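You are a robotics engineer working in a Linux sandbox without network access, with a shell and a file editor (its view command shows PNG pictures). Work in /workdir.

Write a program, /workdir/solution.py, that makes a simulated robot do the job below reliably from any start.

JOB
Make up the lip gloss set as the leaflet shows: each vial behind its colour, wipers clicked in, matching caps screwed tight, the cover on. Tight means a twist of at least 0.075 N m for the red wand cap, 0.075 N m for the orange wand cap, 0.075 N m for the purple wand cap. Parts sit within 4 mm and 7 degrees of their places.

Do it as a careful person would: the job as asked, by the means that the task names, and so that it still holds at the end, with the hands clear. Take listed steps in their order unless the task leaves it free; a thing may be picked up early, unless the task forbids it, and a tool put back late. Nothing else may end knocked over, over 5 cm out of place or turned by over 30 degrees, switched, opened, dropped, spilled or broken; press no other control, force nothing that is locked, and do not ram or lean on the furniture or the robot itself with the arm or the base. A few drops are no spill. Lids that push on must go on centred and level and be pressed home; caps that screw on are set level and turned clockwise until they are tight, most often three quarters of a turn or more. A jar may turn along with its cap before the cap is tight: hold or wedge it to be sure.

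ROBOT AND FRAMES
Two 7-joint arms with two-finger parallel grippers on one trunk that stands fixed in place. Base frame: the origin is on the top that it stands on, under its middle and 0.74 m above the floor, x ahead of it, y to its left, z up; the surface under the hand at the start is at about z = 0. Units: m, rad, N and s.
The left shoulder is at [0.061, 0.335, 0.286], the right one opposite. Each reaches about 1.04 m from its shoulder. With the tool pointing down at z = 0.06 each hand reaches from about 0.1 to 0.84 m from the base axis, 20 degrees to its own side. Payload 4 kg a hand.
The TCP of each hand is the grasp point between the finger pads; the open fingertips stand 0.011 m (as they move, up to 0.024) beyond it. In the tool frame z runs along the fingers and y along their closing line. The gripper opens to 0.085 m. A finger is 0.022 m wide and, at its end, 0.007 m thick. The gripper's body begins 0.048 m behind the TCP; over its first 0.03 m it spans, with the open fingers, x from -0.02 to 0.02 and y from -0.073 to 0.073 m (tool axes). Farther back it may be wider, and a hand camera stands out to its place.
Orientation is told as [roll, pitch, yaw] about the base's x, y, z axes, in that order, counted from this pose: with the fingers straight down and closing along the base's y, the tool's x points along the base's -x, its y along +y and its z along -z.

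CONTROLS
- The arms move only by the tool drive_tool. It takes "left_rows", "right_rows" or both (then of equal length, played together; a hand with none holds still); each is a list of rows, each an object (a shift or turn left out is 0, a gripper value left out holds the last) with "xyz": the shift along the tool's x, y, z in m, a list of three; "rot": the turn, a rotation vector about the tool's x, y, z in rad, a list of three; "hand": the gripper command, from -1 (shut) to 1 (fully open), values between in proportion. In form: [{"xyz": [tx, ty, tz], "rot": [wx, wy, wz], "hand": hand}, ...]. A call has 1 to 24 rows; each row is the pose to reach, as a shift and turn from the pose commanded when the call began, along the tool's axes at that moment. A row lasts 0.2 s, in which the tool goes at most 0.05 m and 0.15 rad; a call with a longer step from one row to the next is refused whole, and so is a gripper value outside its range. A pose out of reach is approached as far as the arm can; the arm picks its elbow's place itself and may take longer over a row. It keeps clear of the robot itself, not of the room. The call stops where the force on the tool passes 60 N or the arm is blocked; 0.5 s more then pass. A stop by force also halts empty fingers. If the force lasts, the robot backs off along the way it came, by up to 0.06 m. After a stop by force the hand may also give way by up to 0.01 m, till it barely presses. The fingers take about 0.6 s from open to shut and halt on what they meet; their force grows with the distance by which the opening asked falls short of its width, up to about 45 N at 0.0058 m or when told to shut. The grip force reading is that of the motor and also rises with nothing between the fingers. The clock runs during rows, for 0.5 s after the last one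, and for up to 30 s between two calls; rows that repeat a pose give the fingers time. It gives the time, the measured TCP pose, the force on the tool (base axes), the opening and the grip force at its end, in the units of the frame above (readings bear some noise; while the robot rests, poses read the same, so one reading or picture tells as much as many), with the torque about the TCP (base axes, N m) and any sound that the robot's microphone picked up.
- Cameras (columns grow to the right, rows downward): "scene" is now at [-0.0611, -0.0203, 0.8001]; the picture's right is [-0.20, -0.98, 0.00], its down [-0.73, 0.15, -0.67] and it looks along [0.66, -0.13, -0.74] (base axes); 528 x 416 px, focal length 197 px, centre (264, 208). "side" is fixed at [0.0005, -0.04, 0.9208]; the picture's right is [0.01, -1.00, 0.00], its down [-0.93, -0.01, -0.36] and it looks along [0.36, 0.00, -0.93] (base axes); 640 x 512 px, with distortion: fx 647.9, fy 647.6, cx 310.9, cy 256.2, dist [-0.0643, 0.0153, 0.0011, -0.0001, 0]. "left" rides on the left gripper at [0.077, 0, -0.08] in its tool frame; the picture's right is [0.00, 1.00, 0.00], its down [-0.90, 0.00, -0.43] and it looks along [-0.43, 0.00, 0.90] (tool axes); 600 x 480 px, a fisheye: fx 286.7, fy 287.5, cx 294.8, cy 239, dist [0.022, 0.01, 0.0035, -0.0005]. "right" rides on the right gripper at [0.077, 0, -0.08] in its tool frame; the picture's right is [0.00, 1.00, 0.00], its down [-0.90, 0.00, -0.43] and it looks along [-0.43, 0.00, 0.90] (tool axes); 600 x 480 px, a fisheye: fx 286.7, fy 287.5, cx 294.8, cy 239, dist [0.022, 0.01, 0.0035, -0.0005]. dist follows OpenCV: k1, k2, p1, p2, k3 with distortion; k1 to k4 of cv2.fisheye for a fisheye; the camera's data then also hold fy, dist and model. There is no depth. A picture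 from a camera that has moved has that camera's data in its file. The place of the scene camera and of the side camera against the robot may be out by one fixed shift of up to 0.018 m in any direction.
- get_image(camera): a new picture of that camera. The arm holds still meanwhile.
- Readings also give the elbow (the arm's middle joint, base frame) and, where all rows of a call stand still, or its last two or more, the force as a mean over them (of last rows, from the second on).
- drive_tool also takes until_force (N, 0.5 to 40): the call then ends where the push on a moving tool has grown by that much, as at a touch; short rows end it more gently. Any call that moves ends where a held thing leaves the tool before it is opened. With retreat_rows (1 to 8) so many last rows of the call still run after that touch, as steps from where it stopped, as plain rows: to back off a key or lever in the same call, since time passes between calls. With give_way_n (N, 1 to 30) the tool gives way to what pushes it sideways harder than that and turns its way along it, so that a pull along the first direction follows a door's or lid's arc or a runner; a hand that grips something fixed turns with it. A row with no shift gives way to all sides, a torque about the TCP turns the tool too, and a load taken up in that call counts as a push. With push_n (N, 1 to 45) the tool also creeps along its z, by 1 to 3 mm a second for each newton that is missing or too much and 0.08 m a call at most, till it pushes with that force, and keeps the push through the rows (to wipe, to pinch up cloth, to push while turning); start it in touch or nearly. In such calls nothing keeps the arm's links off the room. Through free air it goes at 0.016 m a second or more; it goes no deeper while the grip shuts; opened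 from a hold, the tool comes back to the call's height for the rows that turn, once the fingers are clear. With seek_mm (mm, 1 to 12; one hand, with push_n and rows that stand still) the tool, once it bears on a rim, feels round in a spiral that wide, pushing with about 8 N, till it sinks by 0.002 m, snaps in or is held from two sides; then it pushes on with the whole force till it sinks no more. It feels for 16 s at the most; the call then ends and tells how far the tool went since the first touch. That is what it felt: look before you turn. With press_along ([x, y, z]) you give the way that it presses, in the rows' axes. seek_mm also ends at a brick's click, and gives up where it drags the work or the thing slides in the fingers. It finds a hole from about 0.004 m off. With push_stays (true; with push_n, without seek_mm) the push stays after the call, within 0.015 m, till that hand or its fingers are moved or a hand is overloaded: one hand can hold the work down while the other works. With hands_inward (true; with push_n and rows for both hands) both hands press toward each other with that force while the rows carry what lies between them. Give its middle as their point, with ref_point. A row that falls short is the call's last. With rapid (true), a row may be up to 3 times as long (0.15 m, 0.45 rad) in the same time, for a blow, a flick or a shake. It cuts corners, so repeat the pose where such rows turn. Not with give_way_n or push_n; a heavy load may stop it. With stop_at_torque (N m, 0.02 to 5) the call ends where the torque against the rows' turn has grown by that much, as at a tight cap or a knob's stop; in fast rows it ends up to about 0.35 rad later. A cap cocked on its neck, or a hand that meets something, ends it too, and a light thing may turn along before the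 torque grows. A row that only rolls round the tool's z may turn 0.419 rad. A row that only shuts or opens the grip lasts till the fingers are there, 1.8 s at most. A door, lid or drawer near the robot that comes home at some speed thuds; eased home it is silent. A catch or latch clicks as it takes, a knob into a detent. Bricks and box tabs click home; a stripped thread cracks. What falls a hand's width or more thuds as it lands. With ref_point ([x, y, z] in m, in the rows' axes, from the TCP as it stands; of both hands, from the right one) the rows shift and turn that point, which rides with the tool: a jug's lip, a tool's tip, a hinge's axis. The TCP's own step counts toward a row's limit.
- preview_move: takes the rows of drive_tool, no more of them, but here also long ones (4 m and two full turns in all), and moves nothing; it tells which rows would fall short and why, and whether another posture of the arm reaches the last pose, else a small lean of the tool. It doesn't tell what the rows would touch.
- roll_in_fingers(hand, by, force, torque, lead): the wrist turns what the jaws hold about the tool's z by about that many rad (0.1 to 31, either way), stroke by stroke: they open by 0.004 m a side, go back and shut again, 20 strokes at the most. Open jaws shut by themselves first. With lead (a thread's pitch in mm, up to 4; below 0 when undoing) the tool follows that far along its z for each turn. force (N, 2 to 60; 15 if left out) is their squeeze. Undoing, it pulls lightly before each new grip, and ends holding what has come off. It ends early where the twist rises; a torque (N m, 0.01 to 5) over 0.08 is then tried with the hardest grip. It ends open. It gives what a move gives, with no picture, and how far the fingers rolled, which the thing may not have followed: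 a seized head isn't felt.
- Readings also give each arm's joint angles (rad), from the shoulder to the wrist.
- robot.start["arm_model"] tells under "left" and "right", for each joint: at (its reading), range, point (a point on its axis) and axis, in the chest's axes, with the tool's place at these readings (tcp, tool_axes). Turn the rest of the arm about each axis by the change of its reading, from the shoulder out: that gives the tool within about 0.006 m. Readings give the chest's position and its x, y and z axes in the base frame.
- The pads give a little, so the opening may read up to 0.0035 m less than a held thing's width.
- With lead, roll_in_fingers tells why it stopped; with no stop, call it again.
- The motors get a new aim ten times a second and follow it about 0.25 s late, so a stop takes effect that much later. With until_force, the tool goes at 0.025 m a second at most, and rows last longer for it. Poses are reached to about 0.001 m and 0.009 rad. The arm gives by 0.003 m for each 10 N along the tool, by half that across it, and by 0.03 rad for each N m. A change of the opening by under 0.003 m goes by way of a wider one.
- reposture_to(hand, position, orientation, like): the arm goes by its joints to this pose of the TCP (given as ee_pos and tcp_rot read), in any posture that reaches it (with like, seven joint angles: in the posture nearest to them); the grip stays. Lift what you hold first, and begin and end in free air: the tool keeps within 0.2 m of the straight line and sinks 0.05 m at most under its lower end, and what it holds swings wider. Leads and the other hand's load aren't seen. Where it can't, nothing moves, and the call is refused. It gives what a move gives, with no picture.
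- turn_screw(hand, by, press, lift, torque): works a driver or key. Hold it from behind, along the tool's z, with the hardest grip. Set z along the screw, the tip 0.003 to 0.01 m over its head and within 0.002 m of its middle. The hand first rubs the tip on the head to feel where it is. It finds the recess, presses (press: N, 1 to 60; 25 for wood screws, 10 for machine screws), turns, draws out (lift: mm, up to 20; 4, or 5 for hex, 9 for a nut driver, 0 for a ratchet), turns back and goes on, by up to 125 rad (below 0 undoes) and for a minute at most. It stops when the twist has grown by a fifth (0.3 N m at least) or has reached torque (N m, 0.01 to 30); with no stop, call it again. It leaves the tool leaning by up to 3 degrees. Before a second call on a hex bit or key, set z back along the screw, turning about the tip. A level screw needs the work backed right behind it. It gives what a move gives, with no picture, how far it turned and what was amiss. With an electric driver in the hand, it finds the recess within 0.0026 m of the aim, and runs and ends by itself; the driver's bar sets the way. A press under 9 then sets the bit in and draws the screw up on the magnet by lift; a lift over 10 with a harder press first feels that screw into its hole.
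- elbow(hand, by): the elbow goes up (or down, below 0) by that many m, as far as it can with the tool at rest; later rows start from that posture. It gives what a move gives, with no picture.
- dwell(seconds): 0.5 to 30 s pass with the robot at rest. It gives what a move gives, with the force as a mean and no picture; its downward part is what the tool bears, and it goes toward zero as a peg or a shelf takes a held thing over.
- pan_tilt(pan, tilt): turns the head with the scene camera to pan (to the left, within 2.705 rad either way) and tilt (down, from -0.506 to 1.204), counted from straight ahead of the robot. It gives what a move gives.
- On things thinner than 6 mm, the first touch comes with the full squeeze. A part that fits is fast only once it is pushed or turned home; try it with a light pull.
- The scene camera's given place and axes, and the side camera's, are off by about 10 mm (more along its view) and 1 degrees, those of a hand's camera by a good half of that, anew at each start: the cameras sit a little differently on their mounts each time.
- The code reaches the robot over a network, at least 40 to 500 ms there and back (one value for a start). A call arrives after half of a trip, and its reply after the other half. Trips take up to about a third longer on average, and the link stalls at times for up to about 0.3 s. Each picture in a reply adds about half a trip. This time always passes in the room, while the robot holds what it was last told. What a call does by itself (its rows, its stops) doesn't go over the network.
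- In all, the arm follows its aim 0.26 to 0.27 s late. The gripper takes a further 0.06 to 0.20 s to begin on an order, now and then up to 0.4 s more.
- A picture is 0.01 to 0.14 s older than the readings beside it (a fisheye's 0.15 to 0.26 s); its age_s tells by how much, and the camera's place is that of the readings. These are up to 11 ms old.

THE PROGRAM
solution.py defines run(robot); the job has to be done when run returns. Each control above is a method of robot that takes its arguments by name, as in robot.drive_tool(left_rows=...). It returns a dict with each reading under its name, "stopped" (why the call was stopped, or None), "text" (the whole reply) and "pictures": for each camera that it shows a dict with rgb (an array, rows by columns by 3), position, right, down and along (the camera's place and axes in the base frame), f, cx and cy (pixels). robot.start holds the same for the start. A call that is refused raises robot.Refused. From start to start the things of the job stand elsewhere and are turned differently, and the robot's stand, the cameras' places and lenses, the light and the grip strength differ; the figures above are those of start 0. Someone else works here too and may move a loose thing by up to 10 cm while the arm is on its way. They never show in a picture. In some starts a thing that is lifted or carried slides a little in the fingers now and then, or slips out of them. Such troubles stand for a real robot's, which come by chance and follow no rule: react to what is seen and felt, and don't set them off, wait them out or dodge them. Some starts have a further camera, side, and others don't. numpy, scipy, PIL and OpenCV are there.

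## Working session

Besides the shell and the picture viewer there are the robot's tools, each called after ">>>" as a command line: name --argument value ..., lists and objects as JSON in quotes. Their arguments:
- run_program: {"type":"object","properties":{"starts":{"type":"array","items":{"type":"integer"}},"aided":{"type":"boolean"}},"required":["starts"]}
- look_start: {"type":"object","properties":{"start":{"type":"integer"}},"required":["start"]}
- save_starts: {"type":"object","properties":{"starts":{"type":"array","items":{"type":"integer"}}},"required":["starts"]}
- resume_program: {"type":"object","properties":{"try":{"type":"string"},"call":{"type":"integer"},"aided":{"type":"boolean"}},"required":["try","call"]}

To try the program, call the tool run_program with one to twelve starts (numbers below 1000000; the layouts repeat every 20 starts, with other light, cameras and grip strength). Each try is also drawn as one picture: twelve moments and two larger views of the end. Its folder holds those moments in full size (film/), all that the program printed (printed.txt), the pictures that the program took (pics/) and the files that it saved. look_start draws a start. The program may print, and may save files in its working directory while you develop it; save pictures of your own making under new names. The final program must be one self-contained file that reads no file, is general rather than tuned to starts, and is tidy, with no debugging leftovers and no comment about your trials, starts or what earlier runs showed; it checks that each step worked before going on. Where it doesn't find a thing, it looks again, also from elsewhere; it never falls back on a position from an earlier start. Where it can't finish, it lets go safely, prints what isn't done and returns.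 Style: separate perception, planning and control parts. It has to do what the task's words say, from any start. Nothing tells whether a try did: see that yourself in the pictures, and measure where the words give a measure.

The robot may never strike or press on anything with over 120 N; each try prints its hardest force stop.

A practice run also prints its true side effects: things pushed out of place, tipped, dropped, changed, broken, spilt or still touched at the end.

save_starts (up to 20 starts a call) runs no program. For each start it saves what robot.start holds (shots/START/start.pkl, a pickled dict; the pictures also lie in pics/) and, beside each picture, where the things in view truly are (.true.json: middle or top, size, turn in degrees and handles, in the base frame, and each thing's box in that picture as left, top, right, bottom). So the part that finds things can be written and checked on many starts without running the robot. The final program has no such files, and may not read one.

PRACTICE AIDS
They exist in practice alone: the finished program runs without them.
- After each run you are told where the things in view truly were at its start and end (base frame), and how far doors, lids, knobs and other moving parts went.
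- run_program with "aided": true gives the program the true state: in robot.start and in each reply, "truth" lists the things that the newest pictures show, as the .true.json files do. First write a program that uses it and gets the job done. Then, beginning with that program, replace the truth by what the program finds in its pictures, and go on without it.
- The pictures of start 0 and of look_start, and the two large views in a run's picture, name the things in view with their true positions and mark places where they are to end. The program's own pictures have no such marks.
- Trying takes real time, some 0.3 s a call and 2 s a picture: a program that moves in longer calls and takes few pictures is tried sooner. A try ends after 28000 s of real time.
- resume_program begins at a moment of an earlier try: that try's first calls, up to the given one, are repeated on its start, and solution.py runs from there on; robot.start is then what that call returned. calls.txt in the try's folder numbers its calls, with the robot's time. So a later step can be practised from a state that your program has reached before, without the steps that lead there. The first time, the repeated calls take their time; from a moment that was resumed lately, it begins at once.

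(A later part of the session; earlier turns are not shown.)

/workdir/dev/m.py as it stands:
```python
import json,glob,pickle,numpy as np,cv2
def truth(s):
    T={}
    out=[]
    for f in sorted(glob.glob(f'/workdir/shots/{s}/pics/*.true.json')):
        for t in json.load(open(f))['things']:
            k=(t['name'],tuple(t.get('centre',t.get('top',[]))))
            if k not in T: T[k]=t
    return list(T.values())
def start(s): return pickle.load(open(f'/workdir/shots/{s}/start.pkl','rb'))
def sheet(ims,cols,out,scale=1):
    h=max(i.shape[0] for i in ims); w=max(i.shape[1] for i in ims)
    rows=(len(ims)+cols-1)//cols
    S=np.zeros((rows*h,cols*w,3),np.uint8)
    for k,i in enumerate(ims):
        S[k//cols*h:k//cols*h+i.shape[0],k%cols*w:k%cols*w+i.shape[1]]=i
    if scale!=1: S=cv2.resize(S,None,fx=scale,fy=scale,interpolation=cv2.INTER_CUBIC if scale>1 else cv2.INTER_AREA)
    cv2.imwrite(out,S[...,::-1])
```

View /workdir/view/a.png

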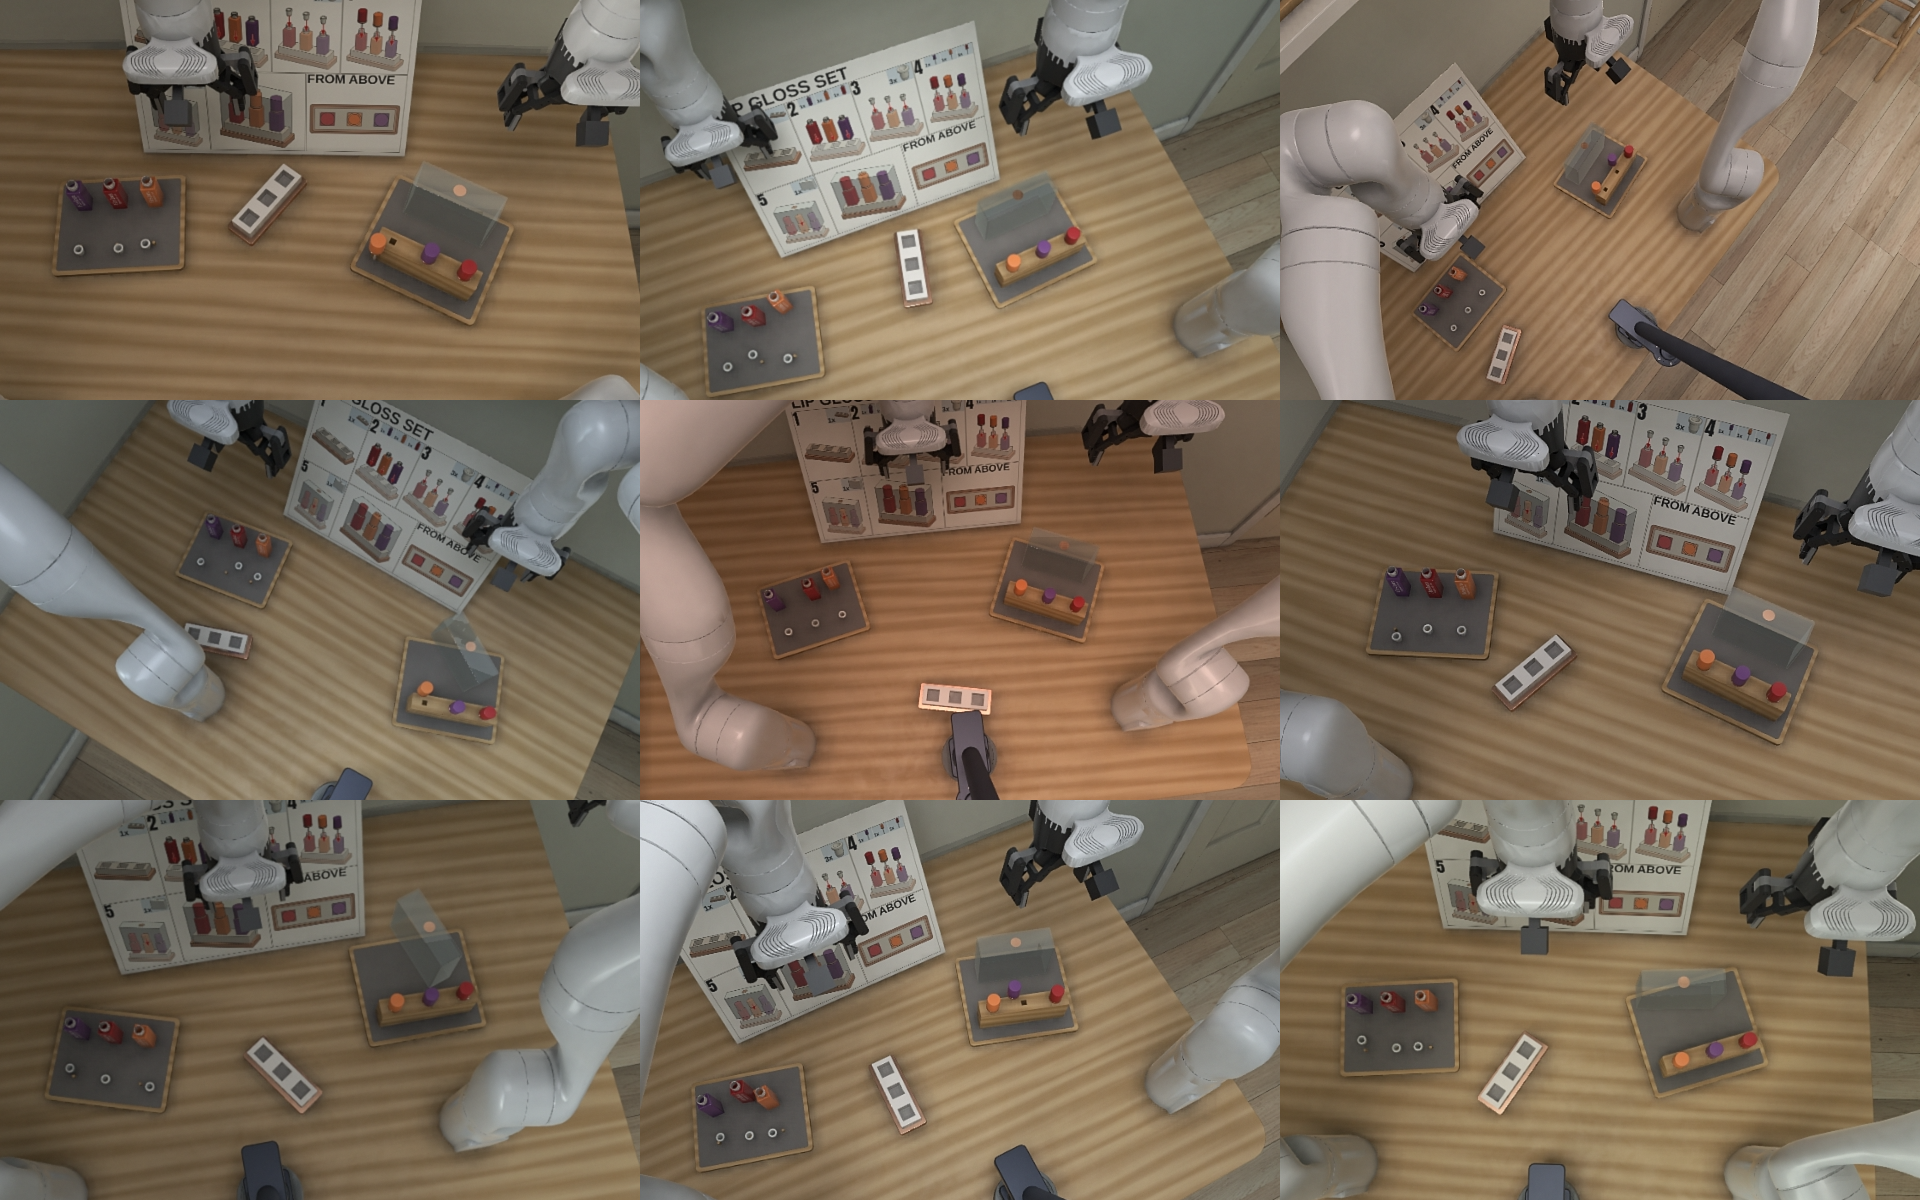

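View /workdir/view/b.png

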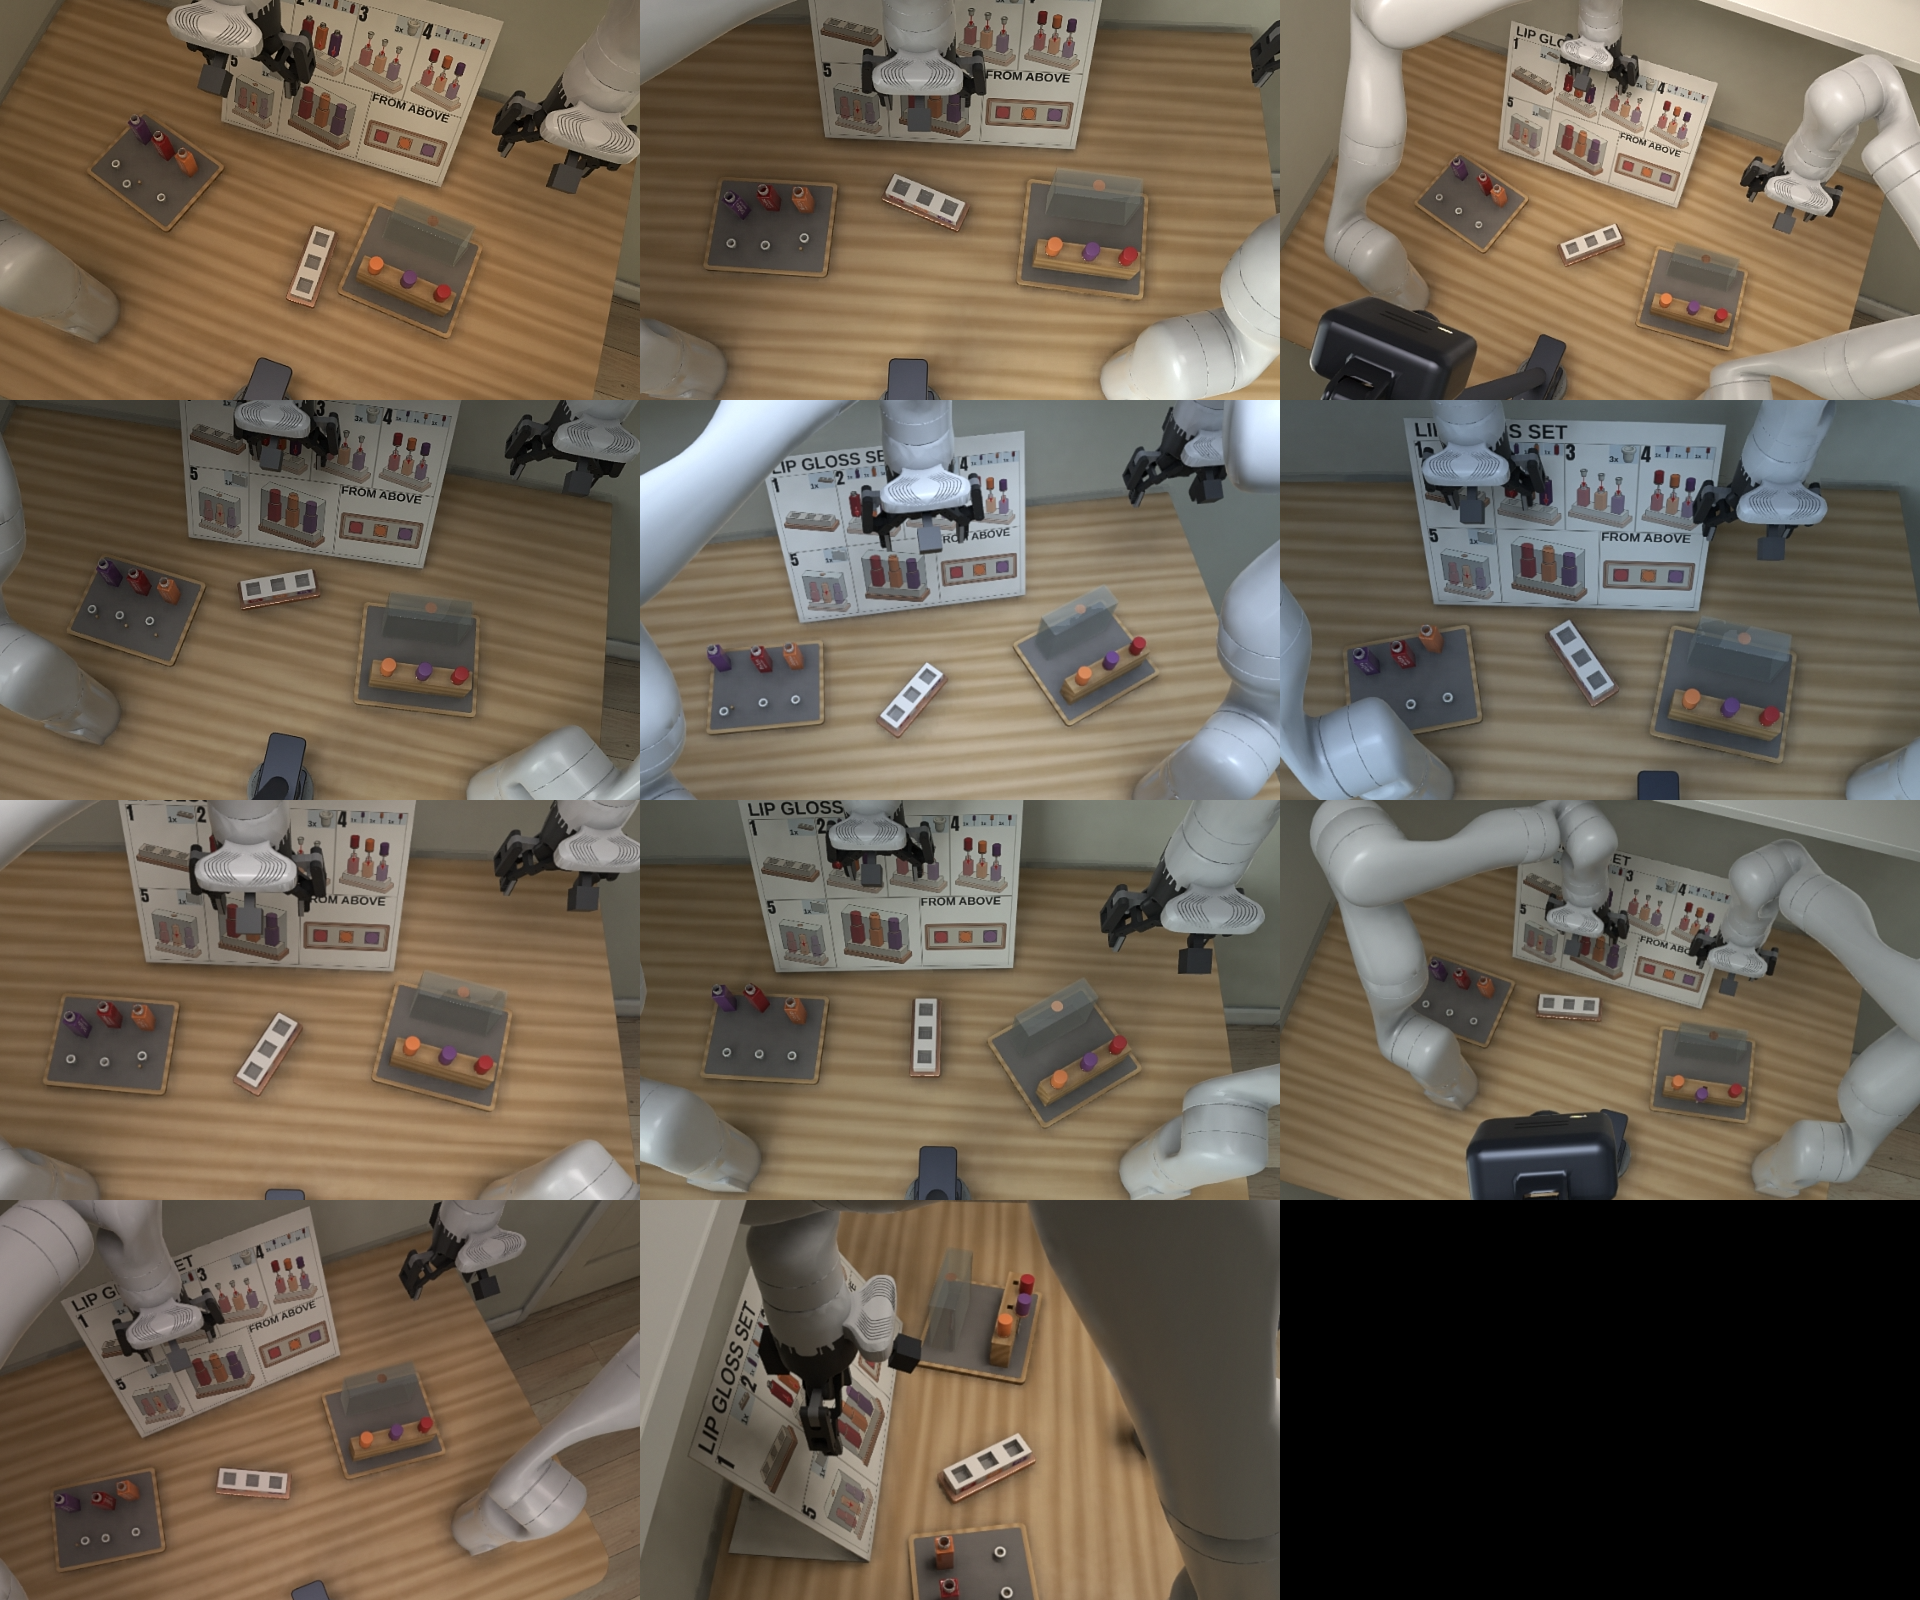

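View /workdir/view/c.png

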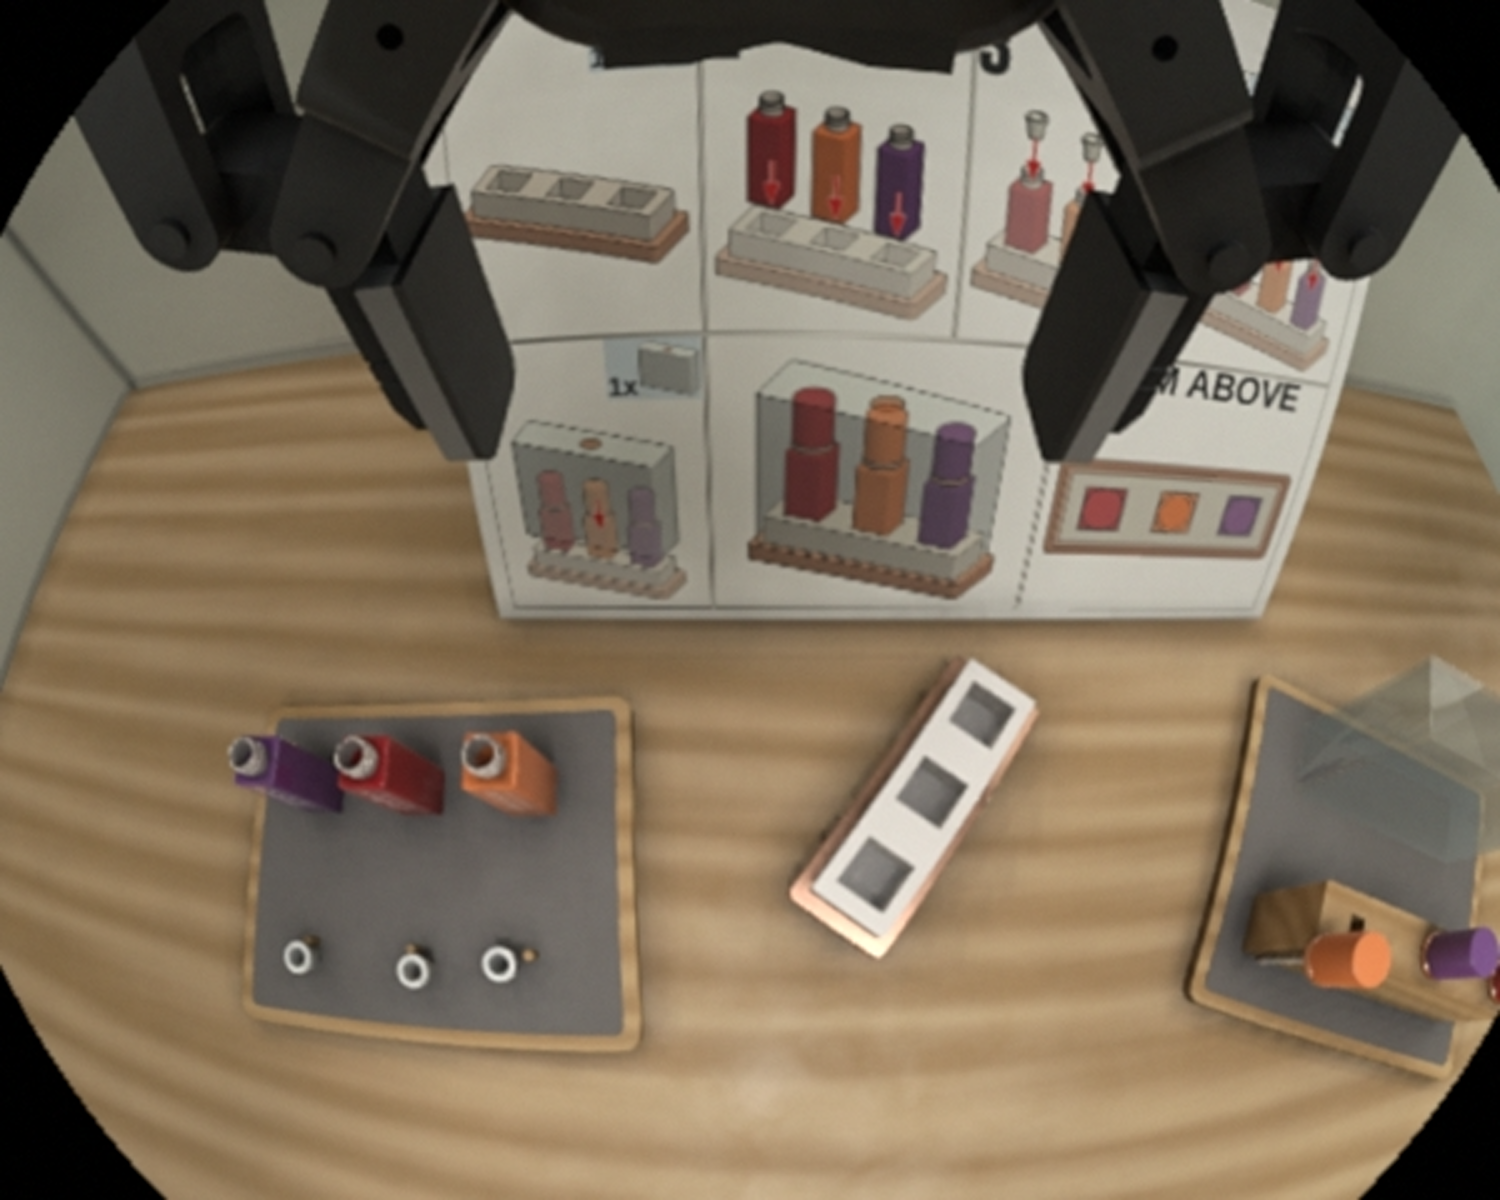

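```bash
cd /workdir/dev; python3 -c "
from m import *
for s in range(20):
    T=truth(s)
    def f(n): return ' '.join('(%d,%d,%d%s)'%(t['centre'][0]*1000,t['centre'][1]*1000,t['yaw'],',T%d'%t['tilt'] if t['tilt'] else '') for t in sorted(T,key=lambda t:t['name']) if n in t['name'])
    print(s,'st',f('stand'),'lf',f('leaflet'),'cv',f('cover'),'wb',f('wand board'),'vb',f('vial board'),'\n    caps',f('cap'),'vials',f('gloss vial'),'wip',f('wiper'))
print(set((t['name'],tuple(t['size']),tuple(t['foot_top_z'])) for s in range(20) for t in truth(s)))
for s in range(0,20,3):
    print([ (c,p['rgb'].shape,p['f'],p['cx'],p['cy']) for c,p in start(s)['pictures'].items()])
"
```

```text
0 st (431,26,143) lf (618,20,-90) cv (409,-249,-116) wb (364,-227,-116) vb (394,252,-86) 
    caps (338,-135,-26,T2) (324,-207,-116) (300,-257,-116) vials (433,200,-86) (425,310,-86) (429,255,-86) wip (344,305,153) (348,245,-131) (356,206,-143)
1 st (340,90,168) lf (539,90,-90) cv (363,-109,-86) wb (313,-113,-86) vb (315,373,-101) 
    caps (264,-61,-86) (268,-116,-86) (272,-171,-86) vials (356,319,-74) (359,421,-101) (349,367,-101) wip (288,435,-101) (292,390,151) (265,337,-111)
2 st (209,256,-68) lf (611,37,-93) cv (372,-257,-82) wb (323,-264,-82) vb (385,231,-88) 
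    caps (287,-199,179,T2) (301,-281,22,T5) (285,-324,-82) vials (421,177,-88) (418,287,-88) (420,232,-88) wip (345,285,-88) (347,230,-88) (348,175,-88)
3 st (166,360,-73) lf (556,168,-93) cv (363,-69,55) wb (302,-86,-72) vb (334,420,-83) 
    caps (260,-35,24,T4) (260,-100,-72) (277,-152,-72) vials (375,370,-83) (362,479,-83) (368,425,-83) wip (289,470,-83) (318,398,-169) (317,353,-141)
4 st (112,13,78) lf (564,44,-90) cv (362,-219,-114) wb (316,-199,-114) vb (326,278,-78) 
    caps (297,-130,-114) (275,-181,-114) (253,-231,-114) vials (372,232,-78) (339,344,-160) (353,271,100) wip (277,324,-78) (289,270,-78) (301,216,-78)
5 st (296,172,150) lf (618,120,-90) cv (449,-144,-100) wb (399,-135,-100) vb (347,368,-75) 
    caps (364,-74,-100) (355,-128,-100) (346,-182,-100) vials (394,323,-75) (367,430,-75) (381,376,-75) wip (283,401,32) (310,358,-75) (324,305,-75)
6 st (188,-51,35) lf (501,-23,-91) cv (357,-316,-161) wb (297,-298,-90) vb (265,218,-107) 
    caps (252,-243,-90) (252,-298,-90) (252,-353,-90) vials (282,155,-107) (315,261,-107) (299,208,-107) wip (257,285,58) (229,229,-107) (203,161,68)
7 st (257,110,0) lf (568,120,-90) cv (383,-182,-107) wb (335,-167,-107) vb (334,353,-105) 
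    caps (309,-101,-107) (314,-144,-58,T2) (276,-205,-107) vials (339,310,89) (370,401,177) (368,344,-105) wip (317,408,101) (297,363,-105) (284,326,119)
8 st (216,68,147) lf (560,-10,-90) cv (352,-199,93) wb (295,-237,-72) vb (288,263,-86) 
    caps (235,-198,-72) (252,-251,-72) (269,-303,-72) vials (327,210,-86) (319,320,-86) (323,265,-86) wip (262,319,42) (250,260,-86) (254,224,-72)
9 st (256,8,-180) lf (564,53,-90) cv (357,-154,-95) wb (307,-150,-95) vb (335,337,-108) 
    caps (267,-91,-95) (262,-146,-95) (258,-201,-95) vials (352,274,-108) (385,379,-108) (369,327,-108) wip (316,401,-108) (286,366,-142) (282,297,-108)
10 st (339,-11,-113) lf (543,-51,-92) cv (334,-271,-97) wb (284,-266,-97) vb (295,237,-93) 
    caps (246,-206,-97) (239,-261,-97) (233,-315,-97) vials (327,180,-93) (317,286,-33) (330,235,-93) wip (260,294,-93) (257,239,-93) (270,178,136)
11 st (306,20,134) lf (545,93,-88) cv (328,-212,-84) wb (279,-217,-84) vb (304,300,-104) 
    caps (228,-167,-84) (234,-222,-84) (240,-277,-84) vials (325,238,-104) (351,345,-104) (338,277,-118) wip (280,362,-104) (267,309,-104) (254,255,-104)
12 st (334,78,-68) lf (510,54,-87) cv (309,-173,-86) wb (259,-176,-86) vb (254,312,-97) 
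    caps (210,-125,-86) (214,-179,-86) (218,-234,-86) vials (282,253,-97) (295,362,-97) (289,308,-97) wip (232,380,10) (230,330,159) (230,276,-45)
13 st (292,43,-46) lf (568,20,-90) cv (372,-252,-69) wb (326,-270,-69) vb (354,292,-92) 
    caps (264,-235,-69) (284,-286,-69) (304,-338,-69) vials (387,236,-92) (402,364,97) (389,291,-92) wip (309,360,-109) (316,294,-92) (314,239,-92)
14 st (255,105,-146) lf (443,130,-91) cv (260,-123,-102) wb (211,-113,-102) vb (217,363,-78) 
    caps (178,-50,-102) (167,-103,-102) (155,-157,-102) vials (277,330,172) (240,424,-78) (251,370,-78) wip (168,409,-78) (180,355,-78) (191,301,-78)
15 st (298,39,-29) lf (549,44,-91) cv (370,-255,-104) wb (322,-243,-104) vb (310,295,-93) 
    caps (291,-179,-104) (278,-232,-104) (265,-286,-104) vials (341,238,-93) (328,343,-15) (345,293,-93) wip (275,352,-93) (272,297,-93) (283,238,161)
16 st (278,30,1) lf (502,94,-88) cv (295,-176,-58) wb (253,-203,-58) vb (275,302,-92) 
    caps (186,-180,-58) (215,-226,-58) (243,-273,-58) vials (308,246,-92) (329,370,97) (330,315,57) wip (238,358,-92) (237,303,-92) (235,248,-92)
17 st (283,152,101) lf (455,92,-92) cv (265,-144,-84) wb (216,-150,-84) vb (241,385,-95) 
    caps (165,-100,-84) (153,-149,62) (177,-210,-84) vials (271,327,-95) (281,437,-95) (276,382,-95) wip (208,444,-95) (203,389,-95) (198,334,-95)
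18 st (284,22,-116) lf (554,-14,-87) cv (355,-255,-97) wb (306,-249,-97) vb (320,296,-99) 
    caps (267,-189,-97) (261,-244,-97) (255,-298,-97) vials (345,236,-99) (363,345,-99) (343,282,-24) wip (291,339,62) (282,303,-99) (273,248,-99)
19 st (270,61,-149) lf (512,-9,-92) cv (328,-218,-101) wb (279,-208,-101) vb (284,254,-82) 
    caps (246,-145,-101) (217,-188,-95,T3) (210,-230,-14,T1) vials (326,204,-82) (311,313,-82) (319,259,-82) wip (239,303,-82) (246,249,-82) (254,194,-82)
{('clear cover', (0.13, 0.042, 0.098), (0.009, 0.107)), ('purple wand cap', (0.022, 0.022, 0.081), (0.012, 0.096)), ('orange wand cap', (0.022, 0.022, 0.081), (0.014, 0.095)), ('red gloss vial', (0.022, 0.022, 0.07), (0.009, 0.079)), ('wand board', (0.2, 0.18, 0.064), (0.0, 0.064)), ('purple wand cap', (0.022, 0.022, 0.081), (0.013, 0.095)), ('orange gloss vial', (0.022, 0.022, 0.07), (0.009, 0.079)), ('post board', (0.25, 0.2, 0.022), (0.66, 0.682)), ('purple wand cap', (0.022, 0.022, 0.081), (0.014, 0.095)), ('vial board', (0.2, 0.16, 0.018), (0.0, 0.018)), ('gloss stand', (0.138, 0.05, 0.03), (0.0, 0.03)), ('purple gloss vial', (0.022, 0.022, 0.07), (0.009, 0.079)), ('red wand cap', (0.022, 0.022, 0.081), (0.014, 0.095)), ('white wiper', (0.014, 0.014, 0.015), (0.009, 0.024)), ('orange wand cap', (0.022, 0.022, 0.081), (0.013, 0.095)), ('gloss set leaflet', (0.42, 0.193, 0.265), (0.0, 0.265))}
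[('scene', (416, 528, 3), 197.1, 264.0, 208.0), ('right', (480, 600, 3), 286.7, 294.8, 239.0), ('left', (480, 600, 3), 286.7, 294.8, 239.0), ('side', (512, 640, 3), 647.9, 310.9, 256.2)]
[('scene', (416, 528, 3), 233.6, 264.0, 208.0), ('right', (480, 600, 3), 286.7, 294.8, 239.0), ('left', (480, 600, 3), 286.7, 294.8, 239.0), ('side', (512, 640, 3), 498.8, 310.9, 256.2)]
[('scene', (416, 528, 3), 243.6, 264.0, 208.0), ('right', (480, 600, 3), 286.7, 294.8, 239.0), ('left', (480, 600, 3), 286.7, 294.8, 239.0), ('side', (512, 640, 3), 655.9, 310.9, 256.2)]
[('scene', (416, 528, 3), 198.2, 264.0, 208.0), ('right', (480, 600, 3), 286.7, 294.8, 239.0), ('left', (480, 600, 3), 286.7, 294.8, 239.0), ('side', (512, 640, 3), 568.7, 310.9, 256.2)]
[('scene', (416, 528, 3), 205.2, 264.0, 208.0), ('right', (480, 600, 3), 286.7, 294.8, 239.0), ('left', (480, 600, 3), 286.7, 294.8, 239.0), ('side', (512, 640, 3), 606.3, 310.9, 256.2)]
[('scene', (416, 528, 3), 238.3, 264.0, 208.0), ('right', (480, 600, 3), 286.7, 294.8, 239.0), ('left', (480, 600, 3), 286.7, 294.8, 239.0), ('side', (512, 640, 3), 626.2, 310.9, 256.2)]
[('scene', (416, 528, 3), 256.9, 264.0, 208.0), ('right', (480, 600, 3), 286.7, 294.8, 239.0), ('left', (480, 600, 3), 286.7, 294.8, 239.0), ('side', (512, 640, 3), 533.9, 310.9, 256.2)]
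```

```bash
cd /workdir/dev; cat > lib0.py <<'E'
import numpy as np, cv2, pickle, time, os, sys
from scipy.spatial.transform import Rotation as Rot
R0=np.diag([-1.,1.,-1.])
def Rz(a): return Rot.from_rotvec([0,0,a]).as_matrix()
def Ry(a): return Rot.from_rotvec([0,a,0]).as_matrix()
def Rx(a): return Rot.from_rotvec([a,0,0]).as_matrix()
def down(yaw,lean=0.): return Rz(yaw)@Ry(lean)@R0
def rpy2R(r): return Rot.from_euler('xyz',r).as_matrix()@R0
def R2rpy(R): return Rot.from_matrix(R@R0.T).as_euler('xyz')
LOG=[]
class Rig:
    def __init__(s,robot):
        s.r=robot; s.last=robot.start; s.cmd={}
        s.truth={}
        for h in ('left','right'): s.cmd[h]=s.pose(h)
        s.note(robot.start)
    def note(s,rep):
        if 'left_ee_pos' in rep or 'right_ee_pos' in rep:
            s.last={**s.last,**rep}
        if rep.get('truth'):
            T=rep['truth']; T=T['things'] if isinstance(T,dict) else T
            names=set(t['name'] for t in T)
            for n in names: s.truth[n]=[t for t in T if t['name']==n]
        return rep
    def pose(s,h): return np.array(s.last[h+'_ee_pos']),rpy2R(s.last[h+'_tcp_rot'])
    def brief(s,h,tag=''):
        l=s.last
        extra=[x for x in l['text'].split('\n') if not x.startswith(('left_','right_','chest','head','clock','truth'))]
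        print(tag,'t=%.1f'%l['clock'],h,l[h+'_ee_pos'],l[h+'_tcp_rot'],'F',l[h+'_force'],'T',l[h+'_ft_torque'],'w',l[h+'_gripper_width'],l[h+'_gripper_force'],'q',l[h+'_joint angles'],'|',l['stopped'],'|',' / '.join(extra)[:600])
    def rows(s,h,path,step=0.04,astep=0.14,hand=None):
        p0,Ra=s.cmd[h]; out=[]
        p,R=p0,Ra
        for q,Q in path:
            q=np.array(q,float)
            rv=Rot.from_matrix(R.T@Q).as_rotvec()
            n=max(1,int(np.ceil(max(np.linalg.norm(q-p)/step,np.linalg.norm(rv)/astep))))
            for i in range(1,n+1): out.append((p+(q-p)*i/n,R@Rot.from_rotvec(rv*i/n).as_matrix()))
            p,R=q,Q
        return out
    def go(s,h,path,hand=None,step=0.04,astep=0.14,hold=0,**kw):
        P=s.rows(h,path,step,astep); P+= [P[-1]]*hold
        while P:
            p0,Ra=s.cmd[h]; ch,P=P[:24],P[24:]
            rows=[{'xyz':(Ra.T@(p-p0)).tolist(),'rot':Rot.from_matrix(Ra.T@R).as_rotvec().tolist()} for p,R in ch]
            if hand is not None:
                for r in rows: r['hand']=hand
            rep=s.note(s.r.drive_tool(**{h+'_rows':rows},**kw))
            s.cmd[h]=ch[-1]
            if rep['stopped'] or 'push_n' in kw or 'give_way_n' in kw:
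                s.cmd[h]=s.pose(h)
            if rep['stopped']: break
        return rep
    def grip(s,h,w):
        return s.note(s.r.drive_tool(**{h+'_rows':[{'hand':float(np.clip(w/0.0425-1,-1,1))}]}))
    def pic(s,cam,tag=''):
        rep=s.note(s.r.get_image(camera=cam))
        p=dict(rep['pictures'][cam]); p['tag']=tag; p['cam']=cam
        if cam in s.cmd: p['tcp'],p['R']=s.pose(cam); p['width']=s.last[cam+'_gripper_width']
        p['truth']=rep.get('truth')
        LOG.append(p); return p
    def save(s): pickle.dump(LOG,open('log.pkl','wb'))
E
cat > e1.py <<'E'
def run(robot):
    g=Rig(robot)
    print(os.getcwd(),sys.version,os.cpu_count())
    print(list(robot.start.keys()), type(robot.start.get('truth')))
    st=g.truth['gloss stand'][0]; c=np.array(st['centre'])
    rep=g.go('left',[([0.38,0.1,0.25],down(0))]); print(rep['text'],list(rep.keys()),list(rep['pictures']))
    rep=robot.get_image(camera='left'); print(rep['text'][:1500],list(rep.keys()))
    rep=robot.preview_move(left_rows=[{'xyz':[0.2,0.2,0.15]},{'xyz':[-0.8,0,0]}]); print(rep)
    rep=robot.preview_move(left_rows=[{'rot':[0,0,1.5]},{'rot':[0,0,3]}]); print(rep)
    rep=robot.preview_move(left_rows=[{'rot':[0,0,-1.5]}]); print(rep)
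    # leaflet
    g.go('left',[([0.42,0.12,0.25],down(0,-0.5))]); g.brief('left'); g.pic('left','leaf')
    g.go('left',[([0.42,-0.08,0.25],down(0,-0.5))]); g.brief('left'); g.pic('left','leaf')
    g.go('left',[([c[0],c[1],0.2],down(0))]); g.brief('left'); g.pic('left','stand')
    a=np.radians(st['yaw'])-np.pi/2
    g.go('left',[([c[0],c[1],0.2],down(a)),([c[0],c[1],0.1],down(a))]); g.brief('left'); g.pic('left','stand')
    g.go('left',[([c[0],c[1],0.055],down(a))]); g.brief('left'); g.pic('left','stand')
    g.go('left',[([c[0],c[1],0.14],down(a)),([c[0],c[1],0.14],down(a+1.57)),([c[0],c[1],0.14],down(a+3.14))]); g.brief('left'); g.pic('left','stand')
    g.go('left',[([c[0],c[1],0.06],down(a+3.14))]); g.brief('left'); g.pic('left','stand')
    g.go('left',[([c[0],c[1],0.16],down(a+3.14)),([c[0],c[1],0.16],down(a+1.57)),([c[0],c[1],0.16],down(0))]); g.brief('left')
    v=g.truth['red gloss vial'][0]['centre']
    g.go('left',[([v[0],v[1],0.16],down(0))]); g.brief('left'); g.pic('left','vial')
    g.go('left',[([v[0],v[1],0.105],down(0))]); g.brief('left'); g.pic('left','vial')
    g.go('left',[([v[0]-0.07,v[1],0.105],down(0)),([v[0]-0.07,v[1],0.055],down(0))]); g.brief('left'); g.pic('left','wiper')
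    g.go('left',[([v[0]-0.07,v[1],0.2],down(0))])
    v=g.truth['purple wand cap'][0]['centre']
    g.go('right',[([v[0]+0.04,v[1],0.2],down(0))]); g.brief('right'); g.pic('right','cap')
    g.go('right',[([v[0]+0.04,v[1],0.14],down(-0.4))]); g.brief('right'); g.pic('right','cap')
    g.go('right',[([v[0]-0.04,v[1]+0.06,0.13],down(-0.4,-0.4))]); g.brief('right'); g.pic('right','cap')
    g.go('right',[([v[0]-0.04,v[1]+0.06,0.2],down(0))])
    g.save()
E
cat lib0.py e1.py > ../solution.py
```

```text
(no output)
```

>>> run_program --starts '[0]' --aided true

```text
start 0: the program ran to its end; ended at 39 s after 36 calls; force stops 0; side effects: none; picture: runs/002_start0/film.png
truly, at the start (base frame, m): gloss stand middle [0.431, 0.026, 0.015], turned 143.0 degrees; red gloss vial middle [0.429, 0.255, 0.044], turned -86.0 degrees; orange gloss vial middle [0.433, 0.2, 0.044], turned -86.0 degrees; purple gloss vial middle [0.425, 0.31, 0.044], turned -86.0 degrees; clear cover middle [0.409, -0.249, 0.058], turned -116.0 degrees; white wiper middle [0.344, 0.305, 0.017], turned 153.0 degrees; red wand cap middle [0.3, -0.257, 0.055], turned -116.0 degrees; white wiper middle [0.348, 0.245, 0.017], turned -131.0 degrees; orange wand cap middle [0.338, -0.135, 0.054], turned -26.0 degrees; white wiper middle [0.356, 0.206, 0.017], turned -143.0 degrees; purple wand cap middle [0.324, -0.207, 0.055], turned -116.0 degrees; gloss set leaflet middle [0.618, 0.02, 0.133], turned -90.0 degrees; wand board middle [0.364, -0.227, 0.032], turned -116.0 degrees; vial board middle [0.394, 0.252, 0.009], turned -86.0 degrees
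truly, at the end (base frame, m): gloss stand middle [0.372, 0.025, 0.015], turned 137.0 degrees; red gloss vial middle [0.429, 0.255, 0.044], turned -86.0 degrees; orange gloss vial middle [0.433, 0.2, 0.044], turned -86.0 degrees; purple gloss vial middle [0.425, 0.31, 0.044], turned -86.0 degrees; clear cover middle [0.409, -0.249, 0.058], turned -116.0 degrees; white wiper middle [0.344, 0.305, 0.017], turned 153.0 degrees; red wand cap middle [0.3, -0.257, 0.055], turned -116.0 degrees; white wiper middle [0.348, 0.245, 0.017], turned -131.0 degrees; orange wand cap middle [0.338, -0.135, 0.054], turned -26.0 degrees; white wiper middle [0.356, 0.206, 0.017], turned -143.0 degrees; purple wand cap middle [0.324, -0.207, 0.055], turned -116.0 degrees; vial board middle [0.394, 0.252, 0.009], turned -86.0 degrees; wand board middle [0.364, -0.227, 0.032], turned -116.0 degrees; gloss set leaflet middle [0.618, 0.02, 0.133], turned -90.0 degrees
 1.283] | None | left joints allow a turn about the tool's z of: [2.443, -5.411]
 t=10.4 left [0.4302, 0.026, 0.0529] [0.002, 0.002, 0.925] F [-0.1, 0.8, 0.0] T [0.01, -0.05, -0.02] w 0.0851 0.0 q [0.492, 0.747, -0.3, 1.714, 0.304, 0.73, 1.272] | None | left joints allow a turn about the tool's z of: [2.443, -5.411]
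 t=17.2 left [0.4309, 0.026, 0.1413] [-0.002, -0.002, -2.214] F [-0.2, -0.7, 0.1] T [0.02, 0.0, -0.02] w 0.0851 0.1 q [0.984, 0.6, 0.468, 1.651, -0.316, 0.967, -1.332] | None | left joints allow a turn about the tool's z of: [5.585, -2.443]
 t=18.5 left [0.4309, 0.0259, 0.0608] [-0.005, -0.002, -2.217] F [0.1, 1.3, -0.1] T [-0.02, 0.0, 0.01] w 0.0851 0.0 q [0.941, 0.73, 0.403, 1.724, -0.387, 0.773, -1.272] | None | left joints allow a turn about the tool's z of: [5.585, -2.269]
 t=26.6 left [0.4314, 0.0263, 0.1594] [-0.002, -0.002, -0.005] F [-0.9, 0.7, 0.2] T [-0.03, 0.0, 0.0] w 0.0851 0.1 q [0.316, 0.627, -0.586, 1.604, 0.391, 1.028, 2.128] | None | left joints allow a turn about the tool's z of: [1.571, -6.283]
 t=28.4 left [0.4285, 0.2557, 0.1618] [-0.006, -0.003, -0.003] F [0.2, 0.0, 1.2] T [0.01, 0.01, -0.01] w 0.0851 0.0 q [-0.279, 0.421, -0.632, 1.946, 0.316, 0.869, 2.628] | None | left joints allow a turn about the tool's z of: [1.396, -6.283]
 t=29.5 left [0.4285, 0.2562, 0.1038] [-0.002, 0.0, -0.004] F [0.0, -0.3, -0.8] T [0.02, -0.02, -0.01] w 0.0851 0.1 q [-0.211, 0.529, -0.559, 2.019, 0.424, 0.705, 2.532] | None | left joints allow a turn about the tool's z of: [1.222, -6.283]
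 t=31.2 left [0.358, 0.2545, 0.0548] [0.0, 0.002, -0.002] F [-0.5, 0.0, 0.5] T [0.02, -0.02, 0.0] w 0.0851 0.1 q [-0.08, 0.532, -0.428, 2.281, 0.538, 0.424, 2.351] | None | left joints allow a turn about the tool's z of: [1.396, -6.283]
 t=34.1 right [0.3612, -0.2079, 0.2014] [-0.005, -0.003, 0.0] F [0.7, 0.8, 0.2] T [0.0, -0.02, -0.01] w 0.0852 0.0 q [-0.606, 0.681, -1.541, 2.012, 0.742, 1.218, 1.906] | None | right joints allow a turn about the tool's z of: [5.76, -1.745]
 t=35.4 right [0.3644, -0.2079, 0.1407] [-0.003, -0.001, -0.401] F [-0.8, -0.4, -0.4] T [0.0, -0.01, -0.04] w 0.0852 0.1 q [-0.487, 0.67, -1.286, 2.107, 0.798, 0.99, 1.501] | None | right joints allow a turn about the tool's z of: [6.283, -2.094]
 t=37.1 right [0.2844, -0.1491, 0.1305] [-0.002, -0.403, -0.4] F [-1.1, -0.6, -0.6] T [0.05, -0.01, 0.01] w 0.0852 0.0 q [0.464, 0.372, -0.803, 2.374, 0.997, 0.829, 0.691] | None | right joints allow a turn about the tool's z of: [4.014, -2.967]
```

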